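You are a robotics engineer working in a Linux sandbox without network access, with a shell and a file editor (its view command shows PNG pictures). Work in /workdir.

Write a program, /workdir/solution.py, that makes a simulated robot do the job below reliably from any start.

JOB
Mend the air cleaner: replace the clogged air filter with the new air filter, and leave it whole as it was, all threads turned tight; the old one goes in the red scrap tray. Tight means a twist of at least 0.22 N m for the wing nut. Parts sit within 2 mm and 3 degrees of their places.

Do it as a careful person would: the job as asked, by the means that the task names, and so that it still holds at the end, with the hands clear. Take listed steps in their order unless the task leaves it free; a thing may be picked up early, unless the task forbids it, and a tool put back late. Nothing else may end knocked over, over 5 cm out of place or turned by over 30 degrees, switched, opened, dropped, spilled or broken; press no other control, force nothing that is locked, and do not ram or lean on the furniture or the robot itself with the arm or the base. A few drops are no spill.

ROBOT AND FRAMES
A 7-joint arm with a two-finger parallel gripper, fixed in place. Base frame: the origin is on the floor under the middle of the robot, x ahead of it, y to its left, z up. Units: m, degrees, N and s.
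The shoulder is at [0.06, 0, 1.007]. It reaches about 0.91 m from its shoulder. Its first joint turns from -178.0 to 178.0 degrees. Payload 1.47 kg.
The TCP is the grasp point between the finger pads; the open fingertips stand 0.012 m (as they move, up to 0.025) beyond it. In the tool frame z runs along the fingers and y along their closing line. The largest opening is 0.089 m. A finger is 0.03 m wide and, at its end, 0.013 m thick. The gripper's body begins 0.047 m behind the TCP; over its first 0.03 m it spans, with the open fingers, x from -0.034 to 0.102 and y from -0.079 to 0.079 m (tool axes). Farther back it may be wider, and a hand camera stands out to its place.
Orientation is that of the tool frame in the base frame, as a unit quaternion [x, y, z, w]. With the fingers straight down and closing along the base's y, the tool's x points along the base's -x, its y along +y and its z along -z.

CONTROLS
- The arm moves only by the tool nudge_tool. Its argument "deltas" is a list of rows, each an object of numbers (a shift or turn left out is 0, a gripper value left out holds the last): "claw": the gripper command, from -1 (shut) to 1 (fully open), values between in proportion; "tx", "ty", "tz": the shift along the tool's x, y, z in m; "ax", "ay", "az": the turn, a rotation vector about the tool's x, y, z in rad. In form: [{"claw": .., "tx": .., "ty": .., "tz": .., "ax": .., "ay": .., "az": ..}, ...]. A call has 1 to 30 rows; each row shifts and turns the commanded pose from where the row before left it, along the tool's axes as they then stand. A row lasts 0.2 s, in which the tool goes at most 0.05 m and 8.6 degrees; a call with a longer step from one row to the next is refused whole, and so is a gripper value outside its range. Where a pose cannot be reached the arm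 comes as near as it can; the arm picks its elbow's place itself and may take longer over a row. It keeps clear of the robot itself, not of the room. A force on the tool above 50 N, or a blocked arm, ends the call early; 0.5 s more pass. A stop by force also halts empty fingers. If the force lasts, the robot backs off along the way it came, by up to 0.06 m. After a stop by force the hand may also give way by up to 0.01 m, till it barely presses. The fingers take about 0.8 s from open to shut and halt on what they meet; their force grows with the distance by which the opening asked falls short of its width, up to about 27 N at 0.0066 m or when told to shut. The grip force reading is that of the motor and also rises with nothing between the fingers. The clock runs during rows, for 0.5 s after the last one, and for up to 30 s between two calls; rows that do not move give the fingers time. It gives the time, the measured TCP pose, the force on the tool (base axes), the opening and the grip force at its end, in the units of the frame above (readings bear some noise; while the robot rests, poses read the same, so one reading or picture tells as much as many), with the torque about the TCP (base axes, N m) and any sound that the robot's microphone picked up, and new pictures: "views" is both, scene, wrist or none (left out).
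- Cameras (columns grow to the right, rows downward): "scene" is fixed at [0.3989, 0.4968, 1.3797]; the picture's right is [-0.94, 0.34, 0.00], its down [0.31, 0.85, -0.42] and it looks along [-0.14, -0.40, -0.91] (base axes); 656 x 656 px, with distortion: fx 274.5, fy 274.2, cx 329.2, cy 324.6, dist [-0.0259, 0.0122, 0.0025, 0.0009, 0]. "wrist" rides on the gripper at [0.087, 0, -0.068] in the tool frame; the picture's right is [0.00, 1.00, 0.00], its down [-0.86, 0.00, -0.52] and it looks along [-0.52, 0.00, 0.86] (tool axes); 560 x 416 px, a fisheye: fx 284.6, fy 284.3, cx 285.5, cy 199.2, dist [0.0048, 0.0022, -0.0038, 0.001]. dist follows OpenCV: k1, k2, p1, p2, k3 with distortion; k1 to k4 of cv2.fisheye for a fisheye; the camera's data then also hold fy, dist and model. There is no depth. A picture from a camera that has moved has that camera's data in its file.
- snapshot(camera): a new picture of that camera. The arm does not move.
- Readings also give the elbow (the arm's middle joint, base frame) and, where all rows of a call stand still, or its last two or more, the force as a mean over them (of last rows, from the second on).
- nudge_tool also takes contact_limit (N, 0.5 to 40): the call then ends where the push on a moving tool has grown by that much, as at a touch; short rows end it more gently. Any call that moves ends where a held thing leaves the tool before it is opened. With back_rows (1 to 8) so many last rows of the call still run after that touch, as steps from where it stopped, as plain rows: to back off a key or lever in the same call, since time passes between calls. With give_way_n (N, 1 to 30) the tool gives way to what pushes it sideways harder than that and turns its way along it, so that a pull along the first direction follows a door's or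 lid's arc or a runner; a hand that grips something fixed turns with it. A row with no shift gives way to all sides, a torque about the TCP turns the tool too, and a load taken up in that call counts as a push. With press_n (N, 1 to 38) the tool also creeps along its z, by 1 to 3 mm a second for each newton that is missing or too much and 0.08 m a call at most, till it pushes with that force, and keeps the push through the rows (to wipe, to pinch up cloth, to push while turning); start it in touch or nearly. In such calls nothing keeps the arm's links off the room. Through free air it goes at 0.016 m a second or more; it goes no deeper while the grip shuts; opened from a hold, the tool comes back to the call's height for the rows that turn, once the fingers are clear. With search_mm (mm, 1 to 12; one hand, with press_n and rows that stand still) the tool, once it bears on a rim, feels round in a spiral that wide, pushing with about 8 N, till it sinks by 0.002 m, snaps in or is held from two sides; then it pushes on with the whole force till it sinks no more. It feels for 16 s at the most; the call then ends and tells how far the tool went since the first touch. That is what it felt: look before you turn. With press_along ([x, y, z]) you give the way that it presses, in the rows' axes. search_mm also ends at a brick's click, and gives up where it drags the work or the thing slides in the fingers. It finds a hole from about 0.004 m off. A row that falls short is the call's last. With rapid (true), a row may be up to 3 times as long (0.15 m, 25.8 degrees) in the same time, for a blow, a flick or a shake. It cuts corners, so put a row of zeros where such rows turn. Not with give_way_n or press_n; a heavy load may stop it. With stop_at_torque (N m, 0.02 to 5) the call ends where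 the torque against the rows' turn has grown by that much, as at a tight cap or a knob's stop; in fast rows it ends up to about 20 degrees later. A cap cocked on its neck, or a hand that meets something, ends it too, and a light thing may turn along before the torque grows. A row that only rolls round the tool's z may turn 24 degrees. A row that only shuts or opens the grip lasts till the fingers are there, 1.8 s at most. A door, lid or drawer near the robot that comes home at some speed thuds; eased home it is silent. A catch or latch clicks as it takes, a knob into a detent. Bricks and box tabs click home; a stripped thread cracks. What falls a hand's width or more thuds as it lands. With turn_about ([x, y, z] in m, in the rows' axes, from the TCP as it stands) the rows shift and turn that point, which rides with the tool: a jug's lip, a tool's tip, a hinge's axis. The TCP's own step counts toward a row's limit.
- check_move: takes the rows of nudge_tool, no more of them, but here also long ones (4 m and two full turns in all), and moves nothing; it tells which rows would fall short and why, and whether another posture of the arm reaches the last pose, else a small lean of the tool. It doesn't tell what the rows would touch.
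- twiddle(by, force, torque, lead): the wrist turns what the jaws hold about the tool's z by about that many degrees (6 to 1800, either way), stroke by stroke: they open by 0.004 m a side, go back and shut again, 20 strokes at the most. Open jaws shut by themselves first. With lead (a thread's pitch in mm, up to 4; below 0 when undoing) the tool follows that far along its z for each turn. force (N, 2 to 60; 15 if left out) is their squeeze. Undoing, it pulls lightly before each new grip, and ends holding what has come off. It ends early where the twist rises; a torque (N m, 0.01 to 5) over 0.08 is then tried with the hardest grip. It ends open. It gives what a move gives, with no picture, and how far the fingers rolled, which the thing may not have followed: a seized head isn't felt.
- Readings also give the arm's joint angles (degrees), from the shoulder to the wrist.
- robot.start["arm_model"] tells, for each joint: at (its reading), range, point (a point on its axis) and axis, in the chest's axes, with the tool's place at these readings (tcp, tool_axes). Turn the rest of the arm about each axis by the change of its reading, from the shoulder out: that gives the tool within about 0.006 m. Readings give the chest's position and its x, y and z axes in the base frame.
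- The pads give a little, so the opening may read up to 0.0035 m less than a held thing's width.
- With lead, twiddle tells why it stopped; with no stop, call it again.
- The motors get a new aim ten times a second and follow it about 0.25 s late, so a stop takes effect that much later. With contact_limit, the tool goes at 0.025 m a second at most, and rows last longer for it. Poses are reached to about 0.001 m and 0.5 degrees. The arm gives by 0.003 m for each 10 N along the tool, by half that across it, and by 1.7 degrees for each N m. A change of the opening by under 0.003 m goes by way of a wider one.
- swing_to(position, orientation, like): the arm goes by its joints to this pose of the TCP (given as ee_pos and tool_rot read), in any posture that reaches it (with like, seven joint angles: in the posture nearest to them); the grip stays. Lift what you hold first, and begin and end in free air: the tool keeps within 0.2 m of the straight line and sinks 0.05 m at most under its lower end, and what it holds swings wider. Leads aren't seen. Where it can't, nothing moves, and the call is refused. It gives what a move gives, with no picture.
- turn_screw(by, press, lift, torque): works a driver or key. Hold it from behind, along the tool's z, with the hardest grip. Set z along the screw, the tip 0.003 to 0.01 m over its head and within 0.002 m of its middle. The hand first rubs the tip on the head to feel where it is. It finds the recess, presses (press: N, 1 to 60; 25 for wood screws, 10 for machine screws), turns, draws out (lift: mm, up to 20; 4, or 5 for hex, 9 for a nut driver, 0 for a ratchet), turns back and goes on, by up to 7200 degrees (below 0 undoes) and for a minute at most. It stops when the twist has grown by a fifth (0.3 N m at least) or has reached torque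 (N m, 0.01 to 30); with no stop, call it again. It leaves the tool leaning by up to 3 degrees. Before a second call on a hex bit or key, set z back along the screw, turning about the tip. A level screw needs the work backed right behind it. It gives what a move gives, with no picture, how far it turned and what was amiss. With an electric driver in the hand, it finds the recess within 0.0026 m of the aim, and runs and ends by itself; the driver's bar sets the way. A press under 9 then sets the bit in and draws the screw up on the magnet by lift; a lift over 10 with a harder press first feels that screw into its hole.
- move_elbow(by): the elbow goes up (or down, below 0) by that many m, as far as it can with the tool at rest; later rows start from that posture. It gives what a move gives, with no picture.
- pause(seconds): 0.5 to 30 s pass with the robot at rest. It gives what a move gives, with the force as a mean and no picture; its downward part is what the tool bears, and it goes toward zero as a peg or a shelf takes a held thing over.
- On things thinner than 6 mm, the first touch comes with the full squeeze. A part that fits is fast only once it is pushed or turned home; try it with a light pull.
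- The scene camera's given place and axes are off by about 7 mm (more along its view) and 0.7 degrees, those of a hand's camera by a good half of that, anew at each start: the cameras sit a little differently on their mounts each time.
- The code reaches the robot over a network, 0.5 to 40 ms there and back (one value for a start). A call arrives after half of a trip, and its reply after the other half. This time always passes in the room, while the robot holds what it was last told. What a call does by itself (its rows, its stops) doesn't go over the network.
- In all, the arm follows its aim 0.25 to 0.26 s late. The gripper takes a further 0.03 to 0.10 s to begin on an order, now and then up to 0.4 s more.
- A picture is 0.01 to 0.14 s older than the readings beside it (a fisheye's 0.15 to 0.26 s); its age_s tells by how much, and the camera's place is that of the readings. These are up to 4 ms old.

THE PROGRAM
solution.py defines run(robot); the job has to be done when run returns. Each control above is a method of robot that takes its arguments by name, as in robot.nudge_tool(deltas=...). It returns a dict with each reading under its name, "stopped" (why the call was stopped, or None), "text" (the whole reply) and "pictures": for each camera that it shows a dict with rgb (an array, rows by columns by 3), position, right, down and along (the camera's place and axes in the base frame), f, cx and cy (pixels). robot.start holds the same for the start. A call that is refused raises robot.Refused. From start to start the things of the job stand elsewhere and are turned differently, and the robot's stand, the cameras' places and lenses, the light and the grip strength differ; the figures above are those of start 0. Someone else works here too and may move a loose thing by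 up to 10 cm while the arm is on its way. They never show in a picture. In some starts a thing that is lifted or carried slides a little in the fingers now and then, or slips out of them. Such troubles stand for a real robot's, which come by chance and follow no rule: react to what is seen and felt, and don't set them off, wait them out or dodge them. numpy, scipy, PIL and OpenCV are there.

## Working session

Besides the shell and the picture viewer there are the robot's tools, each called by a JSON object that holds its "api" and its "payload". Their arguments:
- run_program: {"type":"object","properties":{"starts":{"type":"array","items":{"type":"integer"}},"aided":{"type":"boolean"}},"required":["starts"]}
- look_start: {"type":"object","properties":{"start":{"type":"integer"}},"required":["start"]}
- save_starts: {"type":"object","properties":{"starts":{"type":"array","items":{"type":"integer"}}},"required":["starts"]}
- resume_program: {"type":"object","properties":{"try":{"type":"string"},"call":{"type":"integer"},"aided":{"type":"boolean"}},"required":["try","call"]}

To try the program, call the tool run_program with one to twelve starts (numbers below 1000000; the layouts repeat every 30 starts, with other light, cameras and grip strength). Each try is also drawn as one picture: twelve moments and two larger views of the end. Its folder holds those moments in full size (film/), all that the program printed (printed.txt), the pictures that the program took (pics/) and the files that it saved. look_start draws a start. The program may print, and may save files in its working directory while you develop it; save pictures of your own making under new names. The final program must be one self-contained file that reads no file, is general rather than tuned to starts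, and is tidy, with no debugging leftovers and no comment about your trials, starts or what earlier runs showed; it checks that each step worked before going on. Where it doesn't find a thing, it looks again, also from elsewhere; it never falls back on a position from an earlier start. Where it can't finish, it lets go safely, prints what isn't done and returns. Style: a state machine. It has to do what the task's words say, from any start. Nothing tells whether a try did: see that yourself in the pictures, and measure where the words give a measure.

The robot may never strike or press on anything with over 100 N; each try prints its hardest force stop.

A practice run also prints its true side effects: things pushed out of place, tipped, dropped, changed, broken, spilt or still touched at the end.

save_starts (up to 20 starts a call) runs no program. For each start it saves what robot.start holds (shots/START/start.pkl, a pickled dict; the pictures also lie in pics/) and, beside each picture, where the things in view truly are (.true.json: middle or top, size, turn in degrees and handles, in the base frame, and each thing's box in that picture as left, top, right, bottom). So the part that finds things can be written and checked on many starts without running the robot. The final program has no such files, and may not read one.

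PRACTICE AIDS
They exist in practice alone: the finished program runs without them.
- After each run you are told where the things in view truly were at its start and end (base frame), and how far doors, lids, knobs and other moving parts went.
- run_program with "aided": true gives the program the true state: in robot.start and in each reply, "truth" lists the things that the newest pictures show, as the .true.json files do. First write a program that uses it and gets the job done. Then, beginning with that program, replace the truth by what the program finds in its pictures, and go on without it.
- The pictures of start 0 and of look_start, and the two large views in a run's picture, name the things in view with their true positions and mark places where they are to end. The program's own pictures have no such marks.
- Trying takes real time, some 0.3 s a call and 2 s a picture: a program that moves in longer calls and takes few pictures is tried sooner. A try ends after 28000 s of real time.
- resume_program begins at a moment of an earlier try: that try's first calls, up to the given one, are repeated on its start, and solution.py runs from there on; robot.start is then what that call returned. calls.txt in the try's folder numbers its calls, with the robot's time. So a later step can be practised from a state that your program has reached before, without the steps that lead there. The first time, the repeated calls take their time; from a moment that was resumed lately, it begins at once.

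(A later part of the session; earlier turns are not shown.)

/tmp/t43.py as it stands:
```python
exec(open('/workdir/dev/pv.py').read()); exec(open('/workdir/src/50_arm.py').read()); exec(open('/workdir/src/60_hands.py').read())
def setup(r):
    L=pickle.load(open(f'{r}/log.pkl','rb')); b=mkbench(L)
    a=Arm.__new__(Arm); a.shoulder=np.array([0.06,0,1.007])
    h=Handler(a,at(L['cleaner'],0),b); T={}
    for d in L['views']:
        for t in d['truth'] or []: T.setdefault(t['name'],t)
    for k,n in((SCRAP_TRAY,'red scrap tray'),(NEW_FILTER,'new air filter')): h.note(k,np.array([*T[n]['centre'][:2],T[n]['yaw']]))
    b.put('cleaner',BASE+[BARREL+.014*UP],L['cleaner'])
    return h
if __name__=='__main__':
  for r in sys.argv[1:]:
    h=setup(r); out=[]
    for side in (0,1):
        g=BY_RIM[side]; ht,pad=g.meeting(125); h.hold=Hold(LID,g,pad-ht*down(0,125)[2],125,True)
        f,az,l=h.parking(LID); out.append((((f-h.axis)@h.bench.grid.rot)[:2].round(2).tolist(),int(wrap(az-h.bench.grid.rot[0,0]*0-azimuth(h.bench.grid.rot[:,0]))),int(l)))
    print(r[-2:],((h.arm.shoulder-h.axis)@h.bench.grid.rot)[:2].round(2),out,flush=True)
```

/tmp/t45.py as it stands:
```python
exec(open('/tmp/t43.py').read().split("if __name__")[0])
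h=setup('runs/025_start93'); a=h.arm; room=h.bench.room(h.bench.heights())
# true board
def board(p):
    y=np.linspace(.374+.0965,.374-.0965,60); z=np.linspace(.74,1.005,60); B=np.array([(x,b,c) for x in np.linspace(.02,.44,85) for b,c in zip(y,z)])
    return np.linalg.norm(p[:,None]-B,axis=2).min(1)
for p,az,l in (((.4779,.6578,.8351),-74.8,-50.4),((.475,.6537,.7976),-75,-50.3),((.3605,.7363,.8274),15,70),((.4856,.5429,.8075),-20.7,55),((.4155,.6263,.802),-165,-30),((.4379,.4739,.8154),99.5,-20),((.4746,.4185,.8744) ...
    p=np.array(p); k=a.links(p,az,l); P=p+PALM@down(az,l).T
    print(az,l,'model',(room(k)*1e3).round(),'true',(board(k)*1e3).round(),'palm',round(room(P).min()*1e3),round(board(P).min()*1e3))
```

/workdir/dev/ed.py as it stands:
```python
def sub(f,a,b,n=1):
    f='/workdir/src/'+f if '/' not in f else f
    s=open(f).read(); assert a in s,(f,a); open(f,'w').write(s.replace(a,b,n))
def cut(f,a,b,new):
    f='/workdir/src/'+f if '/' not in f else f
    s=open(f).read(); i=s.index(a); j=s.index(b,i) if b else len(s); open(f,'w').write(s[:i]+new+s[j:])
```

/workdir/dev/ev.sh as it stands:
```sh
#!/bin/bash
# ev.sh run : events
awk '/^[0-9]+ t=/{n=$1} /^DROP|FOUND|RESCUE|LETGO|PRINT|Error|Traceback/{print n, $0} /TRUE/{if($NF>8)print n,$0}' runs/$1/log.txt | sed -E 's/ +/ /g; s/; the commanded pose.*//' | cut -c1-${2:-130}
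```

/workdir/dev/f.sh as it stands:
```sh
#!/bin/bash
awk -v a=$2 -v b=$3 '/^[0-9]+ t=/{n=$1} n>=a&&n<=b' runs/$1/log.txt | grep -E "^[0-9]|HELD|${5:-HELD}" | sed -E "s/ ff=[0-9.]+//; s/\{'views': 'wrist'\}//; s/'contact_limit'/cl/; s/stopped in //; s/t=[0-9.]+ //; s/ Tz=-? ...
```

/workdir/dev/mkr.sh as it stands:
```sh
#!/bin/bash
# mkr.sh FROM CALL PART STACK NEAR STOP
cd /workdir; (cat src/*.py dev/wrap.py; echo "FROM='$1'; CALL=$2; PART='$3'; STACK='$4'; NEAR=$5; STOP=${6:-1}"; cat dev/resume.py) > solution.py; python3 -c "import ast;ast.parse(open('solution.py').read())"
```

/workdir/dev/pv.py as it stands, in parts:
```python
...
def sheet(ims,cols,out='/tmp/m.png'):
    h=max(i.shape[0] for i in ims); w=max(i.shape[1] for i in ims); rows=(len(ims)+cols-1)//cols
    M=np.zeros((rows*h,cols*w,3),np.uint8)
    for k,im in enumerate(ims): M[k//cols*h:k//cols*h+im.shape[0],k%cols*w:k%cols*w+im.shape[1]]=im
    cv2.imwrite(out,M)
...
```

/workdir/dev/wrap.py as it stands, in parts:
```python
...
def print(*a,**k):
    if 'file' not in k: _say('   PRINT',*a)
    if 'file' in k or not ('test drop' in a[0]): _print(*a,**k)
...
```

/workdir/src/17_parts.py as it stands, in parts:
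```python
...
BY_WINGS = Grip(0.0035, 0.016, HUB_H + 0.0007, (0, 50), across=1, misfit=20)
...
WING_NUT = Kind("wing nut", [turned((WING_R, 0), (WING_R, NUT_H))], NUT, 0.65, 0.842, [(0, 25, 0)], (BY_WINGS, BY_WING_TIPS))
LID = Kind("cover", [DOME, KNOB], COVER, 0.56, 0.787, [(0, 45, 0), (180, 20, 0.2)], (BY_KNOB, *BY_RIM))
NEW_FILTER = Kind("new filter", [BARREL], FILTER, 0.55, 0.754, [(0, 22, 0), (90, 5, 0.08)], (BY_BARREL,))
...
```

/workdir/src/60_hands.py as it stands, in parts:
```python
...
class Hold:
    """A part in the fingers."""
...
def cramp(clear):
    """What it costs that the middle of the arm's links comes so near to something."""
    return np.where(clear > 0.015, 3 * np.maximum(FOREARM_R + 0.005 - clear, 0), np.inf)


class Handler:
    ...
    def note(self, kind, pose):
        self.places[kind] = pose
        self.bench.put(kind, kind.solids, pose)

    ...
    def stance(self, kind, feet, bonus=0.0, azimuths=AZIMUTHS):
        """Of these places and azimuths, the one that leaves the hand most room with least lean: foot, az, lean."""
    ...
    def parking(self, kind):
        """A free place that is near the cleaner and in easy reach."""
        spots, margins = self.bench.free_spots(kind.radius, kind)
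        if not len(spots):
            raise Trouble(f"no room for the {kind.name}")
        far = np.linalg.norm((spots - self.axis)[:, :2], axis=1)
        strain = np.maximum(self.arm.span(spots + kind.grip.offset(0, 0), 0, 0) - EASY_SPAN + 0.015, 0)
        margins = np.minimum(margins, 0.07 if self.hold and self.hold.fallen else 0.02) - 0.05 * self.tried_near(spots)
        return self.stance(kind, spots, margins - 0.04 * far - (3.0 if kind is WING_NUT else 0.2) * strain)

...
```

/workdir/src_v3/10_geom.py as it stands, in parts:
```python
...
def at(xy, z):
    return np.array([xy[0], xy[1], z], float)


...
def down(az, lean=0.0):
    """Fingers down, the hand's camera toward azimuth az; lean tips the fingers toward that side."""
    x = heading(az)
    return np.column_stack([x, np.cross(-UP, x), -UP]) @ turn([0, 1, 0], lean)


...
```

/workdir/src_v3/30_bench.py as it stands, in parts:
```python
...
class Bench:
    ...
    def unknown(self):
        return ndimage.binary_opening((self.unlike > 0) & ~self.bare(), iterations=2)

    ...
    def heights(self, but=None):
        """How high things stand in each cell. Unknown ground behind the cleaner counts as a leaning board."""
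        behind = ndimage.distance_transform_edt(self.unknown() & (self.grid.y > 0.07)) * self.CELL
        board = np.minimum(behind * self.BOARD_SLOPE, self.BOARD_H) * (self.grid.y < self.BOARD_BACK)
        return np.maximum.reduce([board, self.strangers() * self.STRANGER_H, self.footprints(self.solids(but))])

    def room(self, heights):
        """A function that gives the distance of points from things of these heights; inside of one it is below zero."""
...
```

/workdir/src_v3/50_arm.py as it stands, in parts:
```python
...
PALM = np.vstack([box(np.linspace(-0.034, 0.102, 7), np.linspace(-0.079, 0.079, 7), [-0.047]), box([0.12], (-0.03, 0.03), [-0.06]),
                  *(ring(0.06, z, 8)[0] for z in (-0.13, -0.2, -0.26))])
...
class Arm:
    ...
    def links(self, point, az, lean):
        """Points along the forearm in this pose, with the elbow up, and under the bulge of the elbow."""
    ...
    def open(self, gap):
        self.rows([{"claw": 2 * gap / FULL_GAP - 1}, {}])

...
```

```bash
cd /workdir && cat > /tmp/e9.py <<'EOF'
exec(open('/workdir/dev/ed.py').read())
sub('30_bench.py','''        behind = ndimage.distance_transform_edt(self.unknown() & (self.grid.y > 0.07)) * self.CELL
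        board = np.minimum(behind * self.BOARD_SLOPE, self.BOARD_H) * (self.grid.y < self.BOARD_BACK)
''','''        behind = self.unknown() & (self.grid.y > 0.07) & (self.grid.y < self.BOARD_BACK)
        board = behind * np.minimum(np.cumsum(behind, 0) * self.CELL * self.BOARD_SLOPE, self.BOARD_H)
''')
EOF
python3 /tmp/e9.py; python3 /tmp/t45.py | cut -d' ' -f1-30 | sed -E 's/true \[[^]]*\]//'; cat > /tmp/t46.py <<'EOF'
import re
exec(open('/tmp/t43.py').read().split("if __name__")[0])
ims=[]
for r in sys.argv[1:]:
    h=setup(r); a=h.arm; b=h.bench; H=b.heights(); b.things={}; b0=b.heights(); room=b.room(b0); k=[];P=[]
    for l in open(f'{r}/log.txt'):
        m=re.match(r'(\d+) t=\S+ (\S+) .*p=\[(\S+) (\S+) (\S+)\] az=(\S+) L=(\S+)',l)
        if m and not m[2].startswith(('survey','recover')):
            p=np.array([float(m[j]) for j in (3,4,5)])/1e3; az,le=float(m[6]),float(m[7])
            k.append(round(room(a.links(p,az,le)).min()*1e3)); P.append((round(room(p+PALM@down(az,le).T).min()*1e3),m[2].split('/')[0][:7]))
    print(r[-2:],min(k),min(P),end=' | ')
    if len(ims)<8: ims.append(cv2.applyColorMap(np.uint8(H[::-1]/.27*255),cv2.COLORMAP_VIRIDIS)[20:140])
sheet([cv2.resize(i,None,fx=1.5,fy=1.5) for i in ims],4)
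EOF
python3 /tmp/t46.py runs/022_* runs/023_* runs/025_start8[4-9]
```

```text
-74.8 -50.4 model [ 79.  58.  40.  24.  35.  54.  72.  83. 103.] true [115.  99.  86.  73.  60.
-75 -50.3 model [61. 43. 26. 10. 11. 32. 53. 70. 96.] 
15 70 model [ 93. 121. 141. 115.  88.  61.  34.   7.  26.] true [208. 188. 167. 146. 126. 105.  84.  17.
-20.7 55 model [130. 137. 114.  91.  69.  56.  70.  67.  70.] true [184. 167. 151. 134. 118. 101.  90.  75. 
-165 -30 model [161. 138. 115.  92.  80.  78.  78.  81. 101.]  palm 4 71
99.5 -20 model [171. 144. 120.  96.  81.  78.  78.  89. 116.]  palm 15 57
85 0 model [ 83.  78.  78.  78.  78.  88. 104. 146. 146.]  palm 7
60 214 (23, 'fit_cov') | 61 68 (28, 'remove_') | 62 237 (26, 'remove_') | 63 77 (30, 'start_n') | 64 209 (24, 'fit_cov') | 65 77 (24, 'fit_fil') | 66 49 (61, 'fit_fil') | 67 61 (19, 'start_n') | 68 52 (66, 'fit_fil') | 69 51 (30, 'fit_fil') | 70 53 (30, 'fit_cov') | 71 57 (40, 'unscrew') | 72 210 (34, 'fit_fil') | 73 69 (10, 'start_n') | 74 64 (18, 'start_n') | 75 54 (31, 'start_n') | 76 54 (20, 'fit_cov') | 77 249 (32, 'fit_fil') | 78 223 (25, 'fit_cov') | 79 188 (13, 'scrap_o') | 80 57 (17, 'start_n') | 81 214 (20, 'start_n') | 82 59 (59, 'start_n') | 83 67 (28, 'fit_fil') | 84 63 (27, 'fit_fil') | 85 264 (21, 'scrap_o') | 86 68 (28, 'fit_cov') | 87 62 (69, 'fit_fil') | 88 68 (12, 'start_n') | 89 250 (37, 'fit_cov') | 
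```

View /tmp/m.png

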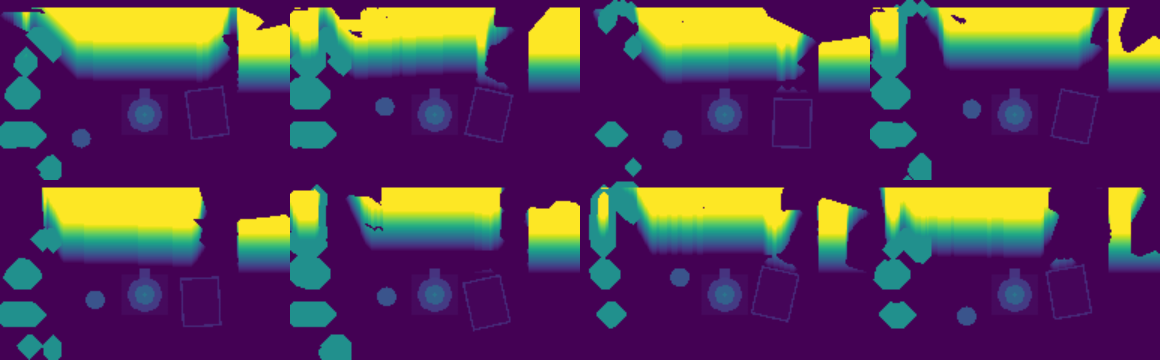

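```bash
cd /workdir && sed -i 's/return np.where(clear > 0.015, 3 \* np.maximum(FOREARM_R + 0.005 - clear, 0), np.inf)/return np.where(clear > FOREARM_R - 0.015, 2 * np.maximum(FOREARM_R + 0.005 - clear, 0), np.inf)/' src/60_hands.py && sed -i 's/g=BY_RIM\[side\]/g=BY_RIM[2*side]/; s/meeting(125)/meeting(128)/; s/down(0,125)\[2\],125/down(0,128)[2],128/' /tmp/t43.py && python3 /tmp/t43.py runs/022_* runs/023_* runs/025_start8[4-9] | grep -v "\-0\.[3-6][0-9]*\] \[" | sed -E 's/\[\(\[/ /; s/[][(),]//g' | tr '\n' '|'; dev/mkr.sh 025_start93 151 LID '(OLD_FILTER,)' '[0.505,0.536,0.87]' 4
```

```text
61 0.04 0.62  -0.19 -0.08 29 -35 -0.24 -0.07 -15 -35|63 0.17 0.61  -0.28 0.07 149 60 -0.28 0.07 179 60|65 0.04 0.62  -0.29 0.05 164 65 -0.13 -0.1 -150 55|66 0.34 0.57  -0.17 -0.07 179 50 -0.2 -0.03 0 -35|67 0.28 0.56  -0.23 0.03 164 60 -0.16 0.04 -165 55|68 0.27 0.57  -0.15 -0.06 -179 60 -0.16 -0.07 -119 75|69 0.23 0.56  -0.23 0.03 165 60 -0.23 0.03 -14 -35|70 0.29 0.57  -0.14 0.07 149 55 -0.26 0.07 -30 -35|71 0.17 0.61  -0.14 -0.09 179 55 -0.14 -0.09 -150 55|73 0.19 0.62  -0.14 0.06 150 55 -0.18 -0.06 15 -35|74 0.18 0.61  -0.21 -0.06 -179 65 -0.23 -0.03 -164 60|75 0.29 0.57  -0.15 -0.06 -179 60 -0.16 -0.07 -119 75|76 0.29 0.57  -0.24 0.07 149 55 -0.25 0.07 -30 -35|80 0.28 0.55  -0.28 0.04 164 60 -0.15 -0.08 -120 75|82 0.34 0.57  -0.14 -0.03 179 55 -0.17 -0.05 0 -35|83 0.18 0.6   -0.23 -0.06 179 55 -0.21 -0.06 0 -35|84 0.23 0.56  -0.15 0.03 165 55 -0.15 0.04 -179 60|86 0.17 0.62  -0.15 -0.01 -179 55 -0.19 -0.06 15 -35|87 0.22 0.61  -0.14 -0.05 179 55 -0.2 -0.07 14 -35|88 0.18 0.62  -0.25 0.07 150 60 -0.23 0.06 -14 -35|
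```

{"api": "resume_program", "payload": {"try": "025_start93", "call": 151, "aided": true}}

```text
start 93: the program ran to its end; ended at 537 s after 106 calls; force stops 0; side effects: none; picture: runs/033_start93/film.png
truly, at the start (base frame, m): new air filter middle [0.373, 0.597, 0.775], turned 151.0 degrees; air cleaner cover middle [0.23, 0.615, 0.814], turned 180.0 degrees; wing nut middle [0.23, 0.615, 0.851], turned 180.0 degrees; scrap top [0.03, 0.621, 0.744], turned 168.0 degrees; air cleaner leaflet middle [0.23, 0.374, 0.873], turned 180.0 degrees
truly, at the end (base frame, m): new air filter middle [0.369, 0.602, 0.775], turned 151.0 degrees; air cleaner cover middle [0.506, 0.574, 0.767], turned -35.0 degrees; wing nut middle [0.122, 0.544, 0.749], turned 0.0 degrees; clogged air filter middle [0.23, 0.615, 0.789], turned 180.0 degrees; scrap top [0.03, 0.621, 0.744], turned 168.0 degrees; short socket wrench middle [0.62, 0.55, 0.807], turned -90.0 degrees; oil plunger middle [0.594, 0.68, 0.756], turned 180.0 degrees; rotor screw middle [0.632, 0.68, 0.755], turned 180.0 degrees; rotor screw middle [0.668, 0.68, 0.755], turned 180.0 degrees; air cleaner leaflet middle [0.23, 0.374, 0.873], turned 180.0 degrees; rotor screw middle [0.704, 0.68, 0.755], turned 180.0 degrees; oil filter leaflet middle [0.82, 0.374, 0.873], turned 180.0 degrees
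recover: a part slipped out of the fingers
The air cleaner is mended.
```

```bash
cd /workdir && dev/ev.sh 033_start93 110
```

```text
155 TRUE air cleaner cover [481 489 767] yaw -150.0 tilt 180
159 FOUND cover [480 490 768] tilt 180 toward 127 merit 0.64 from axis 280
167 RESCUE cover grip 2 against -180 lean 0 gap 10.3
170 TRUE air cleaner cover [469 478 925] yaw -153.0 tilt 179
175 TRUE air cleaner cover [496 559 923] yaw -26.0 tilt 178
178 TRUE air cleaner cover [506 573 788] yaw -26.0 tilt 178
179 LETGO lean 0 of -180
192 FOUND cover [506 573 768] tilt 180 toward -115 merit 0.8 from axis 279
201 RESCUE cover grip 2 against -180 lean 0 gap 10.2
203 PRINT recover: a part slipped out of the fingers
208 TRUE air cleaner cover [461 564 767] yaw -13.0 tilt 180
212 FOUND cover [463 557 772] tilt 159 toward -75 merit 0.73 from axis 240
217 RESCUE cover grip 4 against -169 lean -10 gap 10.9
220 TRUE air cleaner cover [455 565 926] yaw -8.0 tilt 179
222 TRUE air cleaner cover [504 583 929] yaw -22.0 tilt 161
224 TRUE air cleaner cover [502 585 792] yaw -22.0 tilt 163
225 LETGO lean 10 of -169
231 TRUE air cleaner cover [500 592 767] yaw -10.0 tilt 180
235 FOUND cover [499 592 768] tilt 180 toward 40 merit 0.84 from axis 271
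242 RESCUE cover grip 4 against -180 lean 0 gap 10.2
245 TRUE air cleaner cover [491 578 926] yaw -10.0 tilt 179
249 TRUE air cleaner cover [497 563 926] yaw -35.0 tilt 179
251 TRUE air cleaner cover [506 574 795] yaw -35.0 tilt 179
252 LETGO lean 0 of -180
257 TRUE air cleaner cover [506 574 767] yaw -35.0 tilt 180
257 PRINT The air cleaner is mended.
```

```bash
cd /workdir && cat > solution.py <<'EOF'
import numpy as np
from scipy.spatial.transform import Rotation
def run(robot):
    def show(r):
        t=[t for t in r.get('truth') or [] if t['name']=='air cleaner cover']
        print(r['ee_pos'], r['finger_gap'], r['stopped'], r.get('heard'), [(x['centre'],x['tilt']) for x in t])
    r=robot.nudge_tool(deltas=[{}],views='wrist'); show(r)
    R=Rotation.from_quat(r['tool_rot']).as_matrix(); z=R[:,2]; h=-np.r_[z[:2],0]/np.hypot(*z[:2])
    r=robot.nudge_tool(deltas=[{'claw':2*(r['finger_gap']-0.002)/0.089-1},{}])
    d=R.T@(0.07*h+[0,0,0.01])
    r=robot.nudge_tool(deltas=[dict(tx=d[0],ty=d[1],tz=d[2],claw=-0.2),dict(tz=-0.06),{},{},{}],rapid=True,views='wrist'); show(r)
    r=robot.nudge_tool(deltas=[{}]*5,views='both'); show(r)
EOF
```

```text
(no output)
```

{"api": "resume_program", "payload": {"try": "027_start93", "call": 238, "aided": true}}

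```text
start 93: the program ran to its end; ended at 484 s after 4 calls; force stops 0; side effects: none; picture: runs/034_start93/film.png
truly, at the start (base frame, m): new air filter middle [0.373, 0.597, 0.775], turned 151.0 degrees; air cleaner cover middle [0.23, 0.615, 0.814], turned 180.0 degrees; wing nut middle [0.23, 0.615, 0.851], turned 180.0 degrees; scrap top [0.03, 0.621, 0.744], turned 168.0 degrees; air cleaner leaflet middle [0.23, 0.374, 0.873], turned 180.0 degrees
truly, at the end (base frame, m): new air filter middle [0.37, 0.598, 0.775], turned 150.0 degrees; air cleaner cover middle [0.422, 0.704, 0.767], turned -11.0 degrees; wing nut middle [0.122, 0.544, 0.749], turned 0.0 degrees; clogged air filter middle [0.23, 0.615, 0.789], turned 180.0 degrees; scrap top [0.03, 0.621, 0.744], turned 168.0 degrees; short socket wrench middle [0.62, 0.55, 0.807], turned -90.0 degrees; oil plunger middle [0.594, 0.68, 0.756], turned 180.0 degrees; rotor screw middle [0.632, 0.68, 0.755], turned 180.0 degrees; rotor screw middle [0.668, 0.68, 0.755], turned 180.0 degrees; rotor screw middle [0.704, 0.68, 0.755], turned 180.0 degrees; air cleaner leaflet middle [0.23, 0.372, 0.873], turned 179.0 degrees; oil filter leaflet middle [0.82, 0.374, 0.873], turned 180.0 degrees
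[0.4286, 0.6332, 0.8332] 0.0082 None None [([0.451, 0.693, 0.821], 99)]
[0.4788, 0.5411, 0.8944] 0.0362 None None [([0.422, 0.704, 0.768], 180)]
[0.4788, 0.5412, 0.8943] 0.0362 None None [([0.422, 0.704, 0.767], 180)]
```

```bash
cd /workdir && dev/f.sh 027_start93 237 241 140 "TRUE air"; sed -n '236,242p' runs/027_start93/calls.txt; grep -E "^(237|238|239|240) " runs/027_start93/log.txt | cut -c1-14
```

```text
237 recover/park/set_down/travel/feel 28 {cl: 5.0} p=[435.6 635.7 827.0] az=-60.0 L=-34.9 gap=9.1 F=[0.6 0.4 -0.7] q3=11 q7=93 
238 recover/park/set_down/check_hold/look 1 p=[435.7 635.7 827.2] az=-60.0 L=-34.9 gap=9.1 F=[0.4 0.1 -0.6] q3=11 q7=93 
 TRUE air cleaner cover [461 690 818] yaw 21.0 tilt 96
239 recover/park/set_down/feel 22 {cl: 2.0} p=[437.0 634.8 798.4] az=-60.0 L=-34.8 gap=9.1 F=[1.1 -0.5 0.0] q3=12 q7=91 STOP row 17: touch
240 recover/park/set_down/release/open 2 p=[437.0 634.8 798.5] az=-60.0 L=-34.8 gap=22.0 F=[0.0 0.2 0.0] q3=12 q7=91 
241 recover/park/set_down/release/feel 14 {cl: 10.0} p=[457.9 600.1 856.3] az=-60.0 L=-34.8 gap=22.0 F=[-0.4 -0.2 0.1] q3=11 q7=91 
236 472.2 s nudge_tool
237 479.1 s nudge_tool
238 479.8 s nudge_tool
239 483.8 s nudge_tool
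240 484.9 s nudge_tool
241 488.2 s nudge_tool
242 489.9 s nudge_tool
237 t=479.1 _j
238 t=479.8 _j
239 t=483.8 _j
240 t=484.9 _j
```

```bash
cd /workdir && python3 - <<'EOF'
s=open('solution.py').read()
s=s.replace("d=R.T@(0.07*h+[0,0,0.01])","d=R.T@(0.07*h+[0,0,0.004])")
s=s.replace("[dict(tx=d[0],ty=d[1],tz=d[2],claw=-0.2),dict(tz=-0.06),{},{},{}]","[dict(tx=d[0],ty=d[1],tz=d[2]),dict(tz=-0.07,claw=-0.2),{},{},{}]")
open('solution.py','w').write(s)
EOF
```

```text
(no output)
```

{"api": "resume_program", "payload": {"try": "027_start93", "call": 239, "aided": true}}

```text
start 93: the program ran to its end; ended at 488 s after 4 calls; force stops 0; side effects: none; picture: runs/035_start93/film.png
truly, at the start (base frame, m): new air filter middle [0.373, 0.597, 0.775], turned 151.0 degrees; air cleaner cover middle [0.23, 0.615, 0.814], turned 180.0 degrees; wing nut middle [0.23, 0.615, 0.851], turned 180.0 degrees; scrap top [0.03, 0.621, 0.744], turned 168.0 degrees; air cleaner leaflet middle [0.23, 0.374, 0.873], turned 180.0 degrees
truly, at the end (base frame, m): new air filter middle [0.37, 0.598, 0.775], turned 150.0 degrees; air cleaner cover middle [0.509, 0.593, 0.767], turned -61.0 degrees; wing nut middle [0.122, 0.544, 0.749], turned 0.0 degrees; clogged air filter middle [0.23, 0.615, 0.789], turned 180.0 degrees; scrap top [0.03, 0.621, 0.744], turned 168.0 degrees; short socket wrench middle [0.62, 0.55, 0.807], turned -90.0 degrees; oil plunger middle [0.594, 0.68, 0.756], turned 180.0 degrees; rotor screw middle [0.632, 0.68, 0.755], turned 180.0 degrees; rotor screw middle [0.668, 0.68, 0.755], turned 180.0 degrees; rotor screw middle [0.704, 0.68, 0.755], turned 180.0 degrees; air cleaner leaflet middle [0.237, 0.356,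 0.873], turned 175.0 degrees; oil filter leaflet middle [0.82, 0.374, 0.873], turned 180.0 degrees
[0.4297, 0.6324, 0.8008] 0.0077 None None [([0.452, 0.693, 0.788], 99)]
[0.4849, 0.5345, 0.8608] 0.0354 None None [([0.509, 0.593, 0.767], 180)]
[0.4848, 0.5347, 0.8607] 0.0354 None None [([0.509, 0.593, 0.767], 180)]
```

```bash
cd /workdir && cat > /tmp/e10.py <<'EOF'
exec(open('/workdir/dev/ed.py').read())
sub('17_parts.py','[(0, 45, 0), (180, 20, 0.2)]','[(0, 45, 0), (180, 20, 0.25)]')
sub('60_hands.py','''        """A free place that is near the cleaner and in easy reach."""''','''        """A free place that is near the cleaner and in easy reach, with no other part under the way to it."""''')
sub('60_hands.py','''        return self.stance(kind, spots, margins - 0.04 * far''','''        for other in {NEW_FILTER, LID} & set(self.bench.things) - {kind}:
            way = self.axis + np.linspace(0, 1, 15)[:, None, None] * (spots - self.axis)
            passing = np.linalg.norm((way - self.places[other])[..., :2], axis=-1).min(0)
            margins -= 0.4 * np.maximum(kind.radius + other.radius - passing, 0)
        return self.stance(kind, spots, margins - 0.04 * far''')
EOF
python3 /tmp/e10.py; cat > /tmp/t47.py <<'EOF'
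exec(open('/tmp/t43.py').read().split("if __name__")[0])
for r in sys.argv[1:]:
    h=setup(r); B=lambda p:tuple(int(x) for x in (((at(p,0)-h.axis)@h.bench.grid.rot)[:2]*100).round())
    h.hold=Hold(WING_NUT,BY_WINGS,np.array([0,0,.035]),0.0); f,az,l=h.parking(WING_NUT); h.note(WING_NUT,np.array([f[0],f[1],az])); h.hold=None
    g,az,l=h.parking(LID); way=h.axis+np.linspace(0,1,30)[:,None]*(g-h.axis)
    print(r[-2:],'F',B(h.places[NEW_FILTER]),'N',B(f),'C',B(g),l,round(np.linalg.norm((way-h.places[NEW_FILTER])[:,:2],axis=1).min()*1e3),end=' | ',flush=True)
EOF
python3 /tmp/t47.py runs/022_* runs/023_* runs/025_start8[4-9] runs/025_start93 | tr -d ' ' ; dev/mk.sh
```

```text
60F(-21,-8)N(-15,0)C(-24,2)1096|61F(-17,3)N(-12,-4)C(-21,-7)1078|62F(-17,-8)N(10,-11)C(-15,3)0115|63F(-14,2)N(11,7)C(-15,-8)2084|64F(-16,-2)N(-2,-11)C(-27,4)041|65F(-16,-1)N(27,7)C(-13,-9)1086|66F(-15,6)N(27,-8)C(-15,-4)2595|67F(-16,-7)N(-14,6)C(-23,3)1092|68F(-17,5)N(27,-10)C(-15,-5)15102|69F(-16,-10)N(-13,7)C(-23,6)0132|70F(-14,-2)N(27,-11)C(-14,7)082|71F(-17,0)N(-12,6)C(-14,-9)2094|72F(-21,4)N(-12,-10)C(-21,-7)0101|73F(-24,5)N(-16,4)C(-15,-5)15136|74F(-18,6)N(27,7)C(-15,-4)10106|75F(-17,6)N(11,7)C(-15,-4)15101|76F(-13,-2)N(-17,7)C(-26,7)2554|77F(-21,-5)N(9,-11)C(-15,4)0106|78F(-25,0)N(-9,-11)C(-15,-3)0107|79F(-27,-3)N(-13,-5)C(-18,3)0110|80F(-14,2)N(27,6)C(-15,-8)2587|81F(-27,-5)N(-13,0)C(-17,-8)0105|82F(-18,8)N(12,-7)C(-15,-3)25111|83F(-24,7)N(-13,0)C(-21,-5)20126|84F(-24,-2)N(10,-10)C(-15,4)0109|85F(-18,-3)N(14,-11)C(-15,7)15102|86F(-22,7)N(-12,0)C(-21,-4)20107|87F(-18,4)N(11,-4)C(-15,-6)20107|88F(-15,-3)N(-19,6)C(-27,7)-1066|89F(-15,-7)N(9,-11)C(-15,4)15106|93F(-14,2)N(11,7)C(-15,-8)2083|
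```

```bash
cd /workdir; ls; wc -l src/*.py; cat dev/mk.sh; cat dev/ev.sh
```

```text
dev
lay.py
pics
runs
shots
solution.py
src
src_v1
src_v2
src_v3
start0
   23 src/00_head.py
  193 src/10_geom.py
  123 src/15_fit.py
   98 src/17_parts.py
  114 src/20_find.py
   86 src/25_fallen.py
  111 src/30_bench.py
  196 src/50_arm.py
  428 src/60_hands.py
  344 src/70_job.py
 1716 total
#!/bin/bash
cd /workdir; cat src/*.py dev/wrap.py > solution.py; python3 -m pyflakes solution.py 2>/dev/null | grep -v "redefinition" | head; python3 -c "import ast;ast.parse(open('solution.py').read())"
#!/bin/bash
# ev.sh run : events
awk '/^[0-9]+ t=/{n=$1} /^DROP|FOUND|RESCUE|LETGO|PRINT|Error|Traceback/{print n, $0} /TRUE/{if($NF>8)print n,$0}' runs/$1/log.txt | sed -E 's/ +/ /g; s/; the commanded pose.*//' | cut -c1-${2:-130}
```

```bash
cd /workdir; cat src/00_head.py src/10_geom.py src/15_fit.py src/17_parts.py
```

```text
"""Replace the air cleaner's clogged filter with the new one and close the cleaner again."""

from collections import Counter
from dataclasses import dataclass
from functools import cached_property
from itertools import combinations, product

import cv2
import numpy as np
from scipy import ndimage
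from scipy.spatial.transform import Rotation

BENCH_Z = 0.74
TRAY_X, TRAY_Y, TRAY_H, TRAY_FLOOR = 0.0625, 0.08, 0.032, 0.744
PLATE_X, PLATE_Y, PLATE_H = 0.0755, 0.0645, 0.007
FILTER_R, FILTER_BORE, FILTER_H, CAP_H = 0.0292, 0.015, 0.07, 0.005
COVER_R, KNOB_R, ROOF_H, COVER_H = 0.052, 0.019, 0.040, 0.055
HUB_R, HUB_H, WING_R, NUT_H = 0.0072, 0.0098, 0.0188, 0.018
STUD_TOP, PITCH = 0.848, 0.001
TIGHT = 0.38
FULL_GAP = 0.089
CARRY_Z = 0.94
LEAN_COST = 0.00001
# ---------------------------------------------------------------- geometry

UP = np.array([0.0, 0.0, 1.0])


def wrap(deg, period=360.0):
    return (deg + period / 2) % period - period / 2


def heading(deg):
    return np.array([np.cos(np.radians(deg)), np.sin(np.radians(deg)), 0.0])


def azimuth(v):
    return float(np.degrees(np.arctan2(v[1], v[0])))


def turn(axis, deg):
    return Rotation.from_rotvec(np.asarray(axis, float) * np.radians(deg)).as_matrix()


def at(xy, z):
    return np.array([xy[0], xy[1], z], float)


def unit(v):
    return v / np.linalg.norm(v, axis=-1, keepdims=True)


def flat(a, b):
    return float(np.hypot(a[0] - b[0], a[1] - b[1]))


def down(az, lean=0.0):
    """Fingers down, the hand's camera toward azimuth az; lean tips the fingers toward that side."""
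    x = heading(az)
    return np.column_stack([x, np.cross(-UP, x), -UP]) @ turn([0, 1, 0], lean)


def tips(gap):
    """How far the fingertips stand beyond the TCP."""
    return float(np.interp(gap, [0.0, 0.04, 0.06, FULL_GAP], [0.0245, 0.024, 0.021, 0.012]))


def ring(radius, z, n=48):
    """Points and tangents of a circle about the z axis."""
    t = np.linspace(0, 2 * np.pi, n, endpoint=False)
    return (np.column_stack([radius * np.cos(t), radius * np.sin(t), np.full(n, z)]),
            np.column_stack([-np.sin(t), np.cos(t), np.zeros(n)]))


class View:
    """A picture and its camera; mount is a correction (shift, rotation vector) in the camera's axes."""

    def __init__(self, picture, mount=None, fingers=()):
        self.picture = picture
        self.rgb = np.asarray(picture["rgb"], np.float32)
        self.focal = np.array([picture["f"], picture.get("fy", picture["f"])], float)
        self.middle = np.array([picture["cx"], picture["cy"]], float)
        self.dist = np.asarray(picture.get("dist", np.zeros(5)), float)
        self.fisheye = picture.get("model") == "fisheye"
        self.given = Rotation.from_matrix(np.column_stack([picture[k] for k in ("right", "down", "along")])).as_matrix()
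        self.fingers = list(fingers)
        self.marks = None
        self.remount(np.zeros(6) if mount is None else mount)

    def remount(self, mount):
        self.origin = np.asarray(self.picture["position"], float) + self.given @ mount[:3]
        self.axes = self.given @ Rotation.from_rotvec(mount[3:]).as_matrix()

    def project(self, points):
        q = (np.asarray(points, float) - self.origin) @ self.axes
        k = self.dist
        if self.fisheye:
            r = np.hypot(q[..., 0], q[..., 1]) + 1e-12
            t = np.minimum(np.arctan2(r, q[..., 2]), 1.6)
            s = t * t
            xy = q[..., :2] * (t * (1 + s * (k[0] + s * (k[1] + s * (k[2] + s * k[3])))) / r)[..., None]
        else:
            a, b = np.moveaxis(np.clip(q[..., :2] / np.maximum(q[..., 2:], 1e-6), -3, 3), -1, 0)
            s = a * a + b * b
            g = 1 + s * (k[0] + s * (k[1] + s * k[4]))
            xy = np.stack([a * g + 2 * k[2] * a * b + k[3] * (s + 2 * a * a),
                           b * g + k[2] * (s + 2 * b * b) + 2 * k[3] * a * b], -1)
        return xy * self.focal + self.middle

    def shows(self, points, hiders=(), margin=2):
        """Which of the points lie in the picture, clear of the hand and of the hiders."""
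        uv = self.project(points)
        seen = ((uv > margin) & (uv < np.array(self.rgb.shape[1::-1]) - 1 - margin)).all(-1)
        for solid in self.fingers + list(hiders):
            seen[seen] = ~covered(self, points[seen], solid)
        return seen

    def beside(self, solids):
        """An image that is zero where the solids show, and one elsewhere."""
        image = np.ones(self.rgb.shape[:2], np.uint8)
        for solid in solids:
            uv = self.project((solid[:, None] + solid).reshape(-1, 3) / 2)
            cv2.fillConvexPoly(image, cv2.convexHull(np.round(uv).astype(np.int32)), 0)
        return cv2.erode(image, np.ones((5, 5), np.uint8))

    def sample(self, image, points):
        return pick(image, self.project(points))

    @cached_property
    def tint(self):
        """Red and blue against green, as logarithms, which shade leaves unchanged."""
        log = np.log(cv2.GaussianBlur(self.rgb, (0, 0), 0.8) + 8.0)
        return np.dstack([log[..., 0] - log[..., 1], log[..., 2] - log[..., 1]])

    @cached_property
    def red(self):
        return ramp(self.tint[..., 0] - 0.5 * np.abs(self.tint[..., 1]), 0.3, 0.5)

    @cached_property
    def blue(self):
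        return ramp(self.tint[..., 1] - 0.5 * self.tint[..., 0], 0.2, 0.45)

    @cached_property
    def brass(self):
        """Yellow metal, with the small patches of glare on it."""
        yellow = ramp(-self.tint[..., 1], 0.27, 0.5) * ramp(-self.tint[..., 0], -0.55, -0.4)
        glare = ramp(self.rgb[..., 1], 190, 225)
        glare -= cv2.dilate(without_lines(glare, 15), disc(9))
        return np.maximum(yellow, glare * cv2.dilate(yellow, disc(25)))

    def blend(self, weights):
        """A mix of the channels over the brightness around."""
        around = cv2.GaussianBlur(self.rgb.mean(2), (0, 0), 6.0) + 10.0
        return cv2.GaussianBlur(self.rgb @ np.float32(weights), (0, 0), 0.6) / around

    @cached_property
    def blueness(self):
        return self.blend([-0.6, -0.4, 1.0])

    @cached_property
    def warmth(self):
        return self.blend([0.7, 0.3, -1.0])

    @cached_property
    def redness(self):
        return self.blend([1.0, -0.8, -0.2])

    @cached_property
    def shades(self):
        """Brightness and blueness together, for edges between dull colours."""
        return np.dstack([self.blend([0.33, 0.33, 0.33]), 3 * self.blueness])

    @cached_property
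    def dark(self):
        return ramp(-self.shades[..., 0], -0.75, -0.45)


def ramp(values, low, high):
    return np.clip((values - low) / (high - low), 0, 1).astype(np.float32)


def disc(width):
    return cv2.getStructuringElement(cv2.MORPH_ELLIPSE, (width, width))


def without_lines(image, width):
    return cv2.morphologyEx(image, cv2.MORPH_OPEN, disc(width))


def pick(image, uv):
    """Bilinear samples of an image at an array of pixel places; zero outside of it."""
    uv = np.asarray(uv, np.float32)
    count = uv.size // 2
    padded = np.zeros((-(-count // 1024) * 1024, 2), np.float32)
    padded[:count] = uv.reshape(-1, 2)
    out = cv2.remap(image, padded.reshape(-1, 1024, 2), None, cv2.INTER_LINEAR)
    return out.reshape(-1, *image.shape[2:])[:count].reshape(uv.shape[:-1] + image.shape[2:])


class Grid:
    """A level grid of cells about a middle, with its columns along azimuth yaw."""

    def __init__(self, middle, half, cell, yaw=0.0):
        self.middle, self.cell, self.rot = at(middle, 0), cell, turn(UP, yaw)
        self.half = int(round(half / cell))
        steps = np.arange(-self.half, self.half + 1) * cell
        self.x, self.y = np.meshgrid(steps, steps)

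    def points(self, z):
        return np.dstack([self.x, self.y, np.full_like(self.x, z)]) @ self.rot.T + self.middle

    def place(self, column, row, z):
        return self.rot @ [(column - self.half) * self.cell, (row - self.half) * self.cell, z] + self.middle

    def index(self, points):
        return ((np.asarray(points) - self.middle) @ self.rot)[..., :2] / self.cell + self.half


# ---------------------------------------------------------------- outlines

def box(x, y, z):
    return np.array([(a, b, c) for a in x for b in y for c in z], float)


def turned(*profile):
    """The corners of a round solid from its (radius, height) pairs."""
    return np.vstack([ring(radius, z)[0] for radius, z in profile])


def hull(view, solid):
    """The corners of a convex solid that make its outline, and their places in a pinhole picture."""
    q = (solid - view.origin) @ view.axes
    xy = q[:, :2] / np.maximum(q[:, 2:], 1e-3)
    order = cv2.convexHull((xy * 1000).astype(np.float32), returnPoints=False)[:, 0]
    return solid[order], xy[order]


def covered(view, points, solid):
    q = (points - view.origin) @ view.axes
    xy = q[:, :2] / np.maximum(q[:, 2:], 1e-3)
    corners = hull(view, solid)[1]
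    inward = (np.vstack([corners[1:], corners[:1]]) - corners)[:, ::-1] * [-1, 1]
    return (xy @ inward.T > (corners * inward).sum(1)).all(1)


def outline(view, solids, hiders=(), spacing=2.0):
    """Points and tangents of the outline of a group of convex solids, where no hider covers it."""
    points, tangents = [], []
    for solid in solids:
        corners = hull(view, solid)[0]
        corners = np.vstack([corners, corners[:1]])
        run = np.r_[0, np.cumsum(np.linalg.norm(np.diff(view.project(corners), axis=0), axis=1) + 1e-9)]
        stops = np.linspace(0, run[-1], int(np.clip(run[-1] / spacing, 8, 160)), endpoint=False) + 0.01
        side = np.searchsorted(run, stops) - 1
        along = corners[side + 1] - corners[side]
        here = corners[side] + along * ((stops - run[side]) / np.diff(run)[side])[:, None]
        keep = np.ones(len(here), bool)
        for other in solids:
            keep &= other is solid or ~covered(view, here, other)
        points.append(here[keep])
        tangents.append(unit(along[keep]))
    points, tangents = np.vstack(points), np.vstack(tangents)
    keep = view.shows(points, hiders, 8)
    return points[keep], tangents[keep]


def across(view, points, tangents):
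    """The pixels of outline points and the outward normals there."""
    uv = view.project(points)
    along = view.project(points + 1e-4 * tangents) - uv
    return uv, along[:, ::-1] * [1, -1] / (np.linalg.norm(along, axis=1, keepdims=True) + 1e-12)


def edge_marks(view, image, points, tangents, reach):
    """The steepest fall of the image across each outline point: pixel, outward normal, steepness.

    In an image of several channels any change counts as a fall.
    """
    uv, normal = across(view, points, tangents)
    along = normal[:, ::-1] * [-1, 1]
    steps = np.arange(-reach - 1.0, reach + 1.25, 0.5)
    line = uv[:, None] + normal[:, None] * steps[:, None]
    profile = sum(pick(image, line + side * along[:, None]) for side in (-1, 0, 1)) / 3
    fall = profile[:, :-2] - profile[:, 2:]
    fall = np.linalg.norm(fall, axis=2) if fall.ndim == 3 else fall
    best = np.argmax((fall * (1 - 0.4 * (steps[1:-1] / (reach + 0.5)) ** 2))[:, 1:-1], 1) + 1
    before, peak, after = (fall[np.arange(len(best)), best + k] for k in (-1, 0, 1))
    shift = np.clip(0.5 * (before - after) / np.minimum(before - 2 * peak + after, -1e-6), -1, 1)
    return uv + normal * (steps[best + 1] + 0.5 * shift)[:, None], normal, np.maximum(peak, 0)


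def fit(place, sights, guess, spread, reaches):
    """Fits the outlines of parts to their pictures; gives the values and the share of the outlines that agrees.

    sights are (view, part) pairs, a part being a tuple of traces; place(values, view, part) gives the part's turn and shift.
    """
    guess, spread = np.asarray(guess, float), np.asarray(spread, float)
    scaled = np.zeros(len(guess))

    def misses(scaled, marks):
        poses = [place(guess + scaled * spread, view, part) for view, part, *_ in marks]
        return np.concatenate([((view.project(local @ rot.T + shift) - uv) * normal).sum(1)
                               for (rot, shift), (view, _, local, uv, normal, *_) in zip(poses, marks)])

    for reach in reaches:
        marks = []
        for view, part in sights:
            rot, shift = place(guess + scaled * spread, view, part)
            for trace in part:
                points, tangents = trace.seen(view, rot, shift)
                if len(points):
                    edges = edge_marks(view, getattr(view, trace.image), points, tangents, max(reach, int(2 * trace.slack)))
                    marks.append((view, part, (points - shift) @ rot, *edges, np.full(len(points), trace.slack)))
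        if not marks:
            return guess, 0.0
        steepness, slack = np.hstack([mark[-2:] for mark in marks])
        miss, weight = misses(scaled, marks), np.minimum(steepness / 0.12, 1)
        slopes = np.column_stack([(misses(scaled + nudge, marks) - miss) / 1e-3 for nudge in 1e-3 * np.eye(len(guess))])
        step = np.zeros(len(guess))
        for _ in range(20):
            trusted = slopes.T * weight ** 2 / (1 + ((miss + slopes @ step) / max(reach / 4, 0.5)) ** 2)
            step = -np.linalg.solve(trusted @ slopes + np.eye(len(guess)), trusted @ miss + scaled)
        scaled += step
    agrees = (np.abs(misses(scaled, marks)) < slack) & (weight > 0.35)
    return guess + scaled * spread, float(agrees.sum() / max(len(agrees), 30 * sum(len(part) for _, part in sights)))


@dataclass(eq=False)
class Trace:
    """The common outline of some convex solids, as it shows in one of a view's images."""

    image: str
    solids: list
    hiders: tuple = ()
    slack: float = 1.0          # by how many pixels the edge may be off

    def seen(self, view, rot, shift):
        solids, hiders = ([solid @ rot.T + shift for solid in group] for group in (self.solids, self.hiders))
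        return outline(view, solids, hiders)


WING = np.array([(x, y, z) for y in (-0.00175, 0.00175)
                 for x, z in ((0.006, 0.0015), (0.0183, 0.011), (WING_R, 0.0168), (0.0136, NUT_H), (0.006, 0.0092))])
NUT_SOLIDS = [turned((HUB_R - 0.0002, 0), (HUB_R, HUB_H)), WING, WING * [-1, -1, 1]]
DOME = turned((COVER_R, 0), (COVER_R, 0.006), (0.048, 0.033), (0.0425, ROOF_H))
KNOB = turned((KNOB_R + 0.001, ROOF_H), (KNOB_R - 0.001, COVER_H))
PIPE = box((-0.016, 0.016), (0.04, 0.085), (0.005, 0.04))
HOUSING = [turned((0.055, 0.005), (0.055, 0.06), (0.046, 0.088)), turned((0.022, 0.088), (0.022, 0.121)), PIPE]
TRAY = ([box((-TRAY_X, TRAY_X), (-TRAY_Y, TRAY_Y), (0, TRAY_FLOOR - BENCH_Z))]
        + [box((x, 0.98 * x), (-TRAY_Y, TRAY_Y), (0, TRAY_H)) for x in (-TRAY_X, TRAY_X)]
        + [box((-TRAY_X, TRAY_X), (y, 0.98 * y), (0, TRAY_H)) for y in (-TRAY_Y, TRAY_Y)])
SLAB = box((-PLATE_X, PLATE_X), (-PLATE_Y, PLATE_Y), (0, PLATE_H))
BASE = [SLAB, turned((0.054, 0), (0.054, 0.047)), PIPE, turned((0.003, 0), (0.003, STUD_TOP - BENCH_Z))]
BARREL = turned((FILTER_R, 0), (FILTER_R, FILTER_H))

PLATE = (Trace("blueness", [SLAB], HOUSING),)
NUT = (Trace("warmth", NUT_SOLIDS),)
COVER = (Trace("shades", [DOME, KNOB], slack=1.7),
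         Trace("shades", [turned((0.0425, ROOF_H))], [KNOB], slack=1.7),
         Trace("shades", [turned((KNOB_R - 0.001, COVER_H))], slack=1.7),
         Trace("shades", [turned((0.0035, COVER_H))], slack=1.7))
FILTER = (Trace("redness", [turned((FILTER_R, FILTER_H - CAP_H), (FILTER_R, FILTER_H))]),
          Trace("redness", [turned((FILTER_R, 0), (FILTER_R, CAP_H))], [turned((FILTER_R, CAP_H), (FILTER_R, FILTER_H))]))


@dataclass(eq=False)
class Grip:
    """A way to hold a part. Leans are those of the hand against the part's axis."""

    width: float
    opening: float
    floor: float                # from the part's foot up to the fingertips
    leans: tuple = (0, 90)
    across: int = None          # the part's axis that the fingers close along, where it is not round
    misfit: float = 8.0         # how far the closing line may be off
    beside: float = 0.0         # from the fingers' middle to the part's axis
    corner: float = 0.009       # from the pad's middle to where a leaning pad takes the part

    def meeting(self, lean):
        """The height on the part's axis, and the point in the tool's axes, that come together."""
        sine, cosine = np.sin(np.radians(lean)), np.cos(np.radians(lean))
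        aside, deeper = self.corner * np.clip(3.3 * sine, -1, 1), 0.006 * sine ** 2
        return (self.floor + (0.015 - abs(aside)) * abs(sine) + deeper * cosine,
                np.array([-aside, self.beside, tips(self.width) - deeper]))

    def offset(self, az, lean):
        """From the foot of a standing part to the TCP."""
        height, pad = self.meeting(lean)
        return height * UP - down(az, lean) @ pad


@dataclass(eq=False)
class Kind:
    """A loose thing."""

    name: str
    solids: list
    traces: tuple = ()
    least: float = 0.0          # the share of its outline that must agree with a picture
    seat: float = 0.0           # the height of its foot on the cleaner
    rests: tuple = ()           # the tilts at which it lies still, each with its play and the cost of leaving it so
    grips: tuple = ()           # the first is the usual one

    @property
    def grip(self):
        return self.grips[0]

    @property
    def shape(self):
        return NUT_SOLIDS if self is WING_NUT else self.solids

    @cached_property
    def radius(self):
        return self.solids[0][:, 0].max()

    @cached_property
    def middle(self):
        return UP * np.vstack(self.solids)[:, 2].max() / 2

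    def toll(self, upright, lean):
        """What it costs to let go of the part at one lean of the hand, if it is upright at another."""
        offs = [(abs(abs(upright - lean) - tilt), play, cost) for tilt, play, cost in self.rests]
        return LEAN_COST * lean ** 2 + min(cost + 0.0005 * off + 0.005 * max(off - play, 0) for off, play, cost in offs)


BY_WINGS = Grip(0.0035, 0.016, HUB_H + 0.0007, (0, 50), across=1, misfit=20)
BY_WING_TIPS = Grip(0.0035, 0.052, 0.007, (0, 180), across=0, misfit=90)
BY_KNOB = Grip(0.037, 0.060, ROOF_H + 0.0015)
BY_RIM = tuple(Grip(0.006, 0.034, bite, leans, beside=side * 0.05, corner=-0.009)
               for side in (-1, 1) for bite, leans in ((0.006, (120, 140)), (0.013, (140, 180))))
BY_BARREL = Grip(0.0567, 0.074, 0.042, (0, 120))

WING_NUT = Kind("wing nut", [turned((WING_R, 0), (WING_R, NUT_H))], NUT, 0.65, 0.842, [(0, 25, 0)], (BY_WINGS, BY_WING_TIPS))
LID = Kind("cover", [DOME, KNOB], COVER, 0.56, 0.787, [(0, 45, 0), (180, 20, 0.25)], (BY_KNOB, *BY_RIM))
NEW_FILTER = Kind("new filter", [BARREL], FILTER, 0.55, 0.754, [(0, 22, 0), (90, 5, 0.08)], (BY_BARREL,))
OLD_FILTER = Kind("clogged filter", [BARREL], FILTER, 0.45, 0.754, [(0, 45, 0), (90, 45, 0)], (BY_BARREL,))
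SCRAP_TRAY = Kind("scrap tray", TRAY)
```

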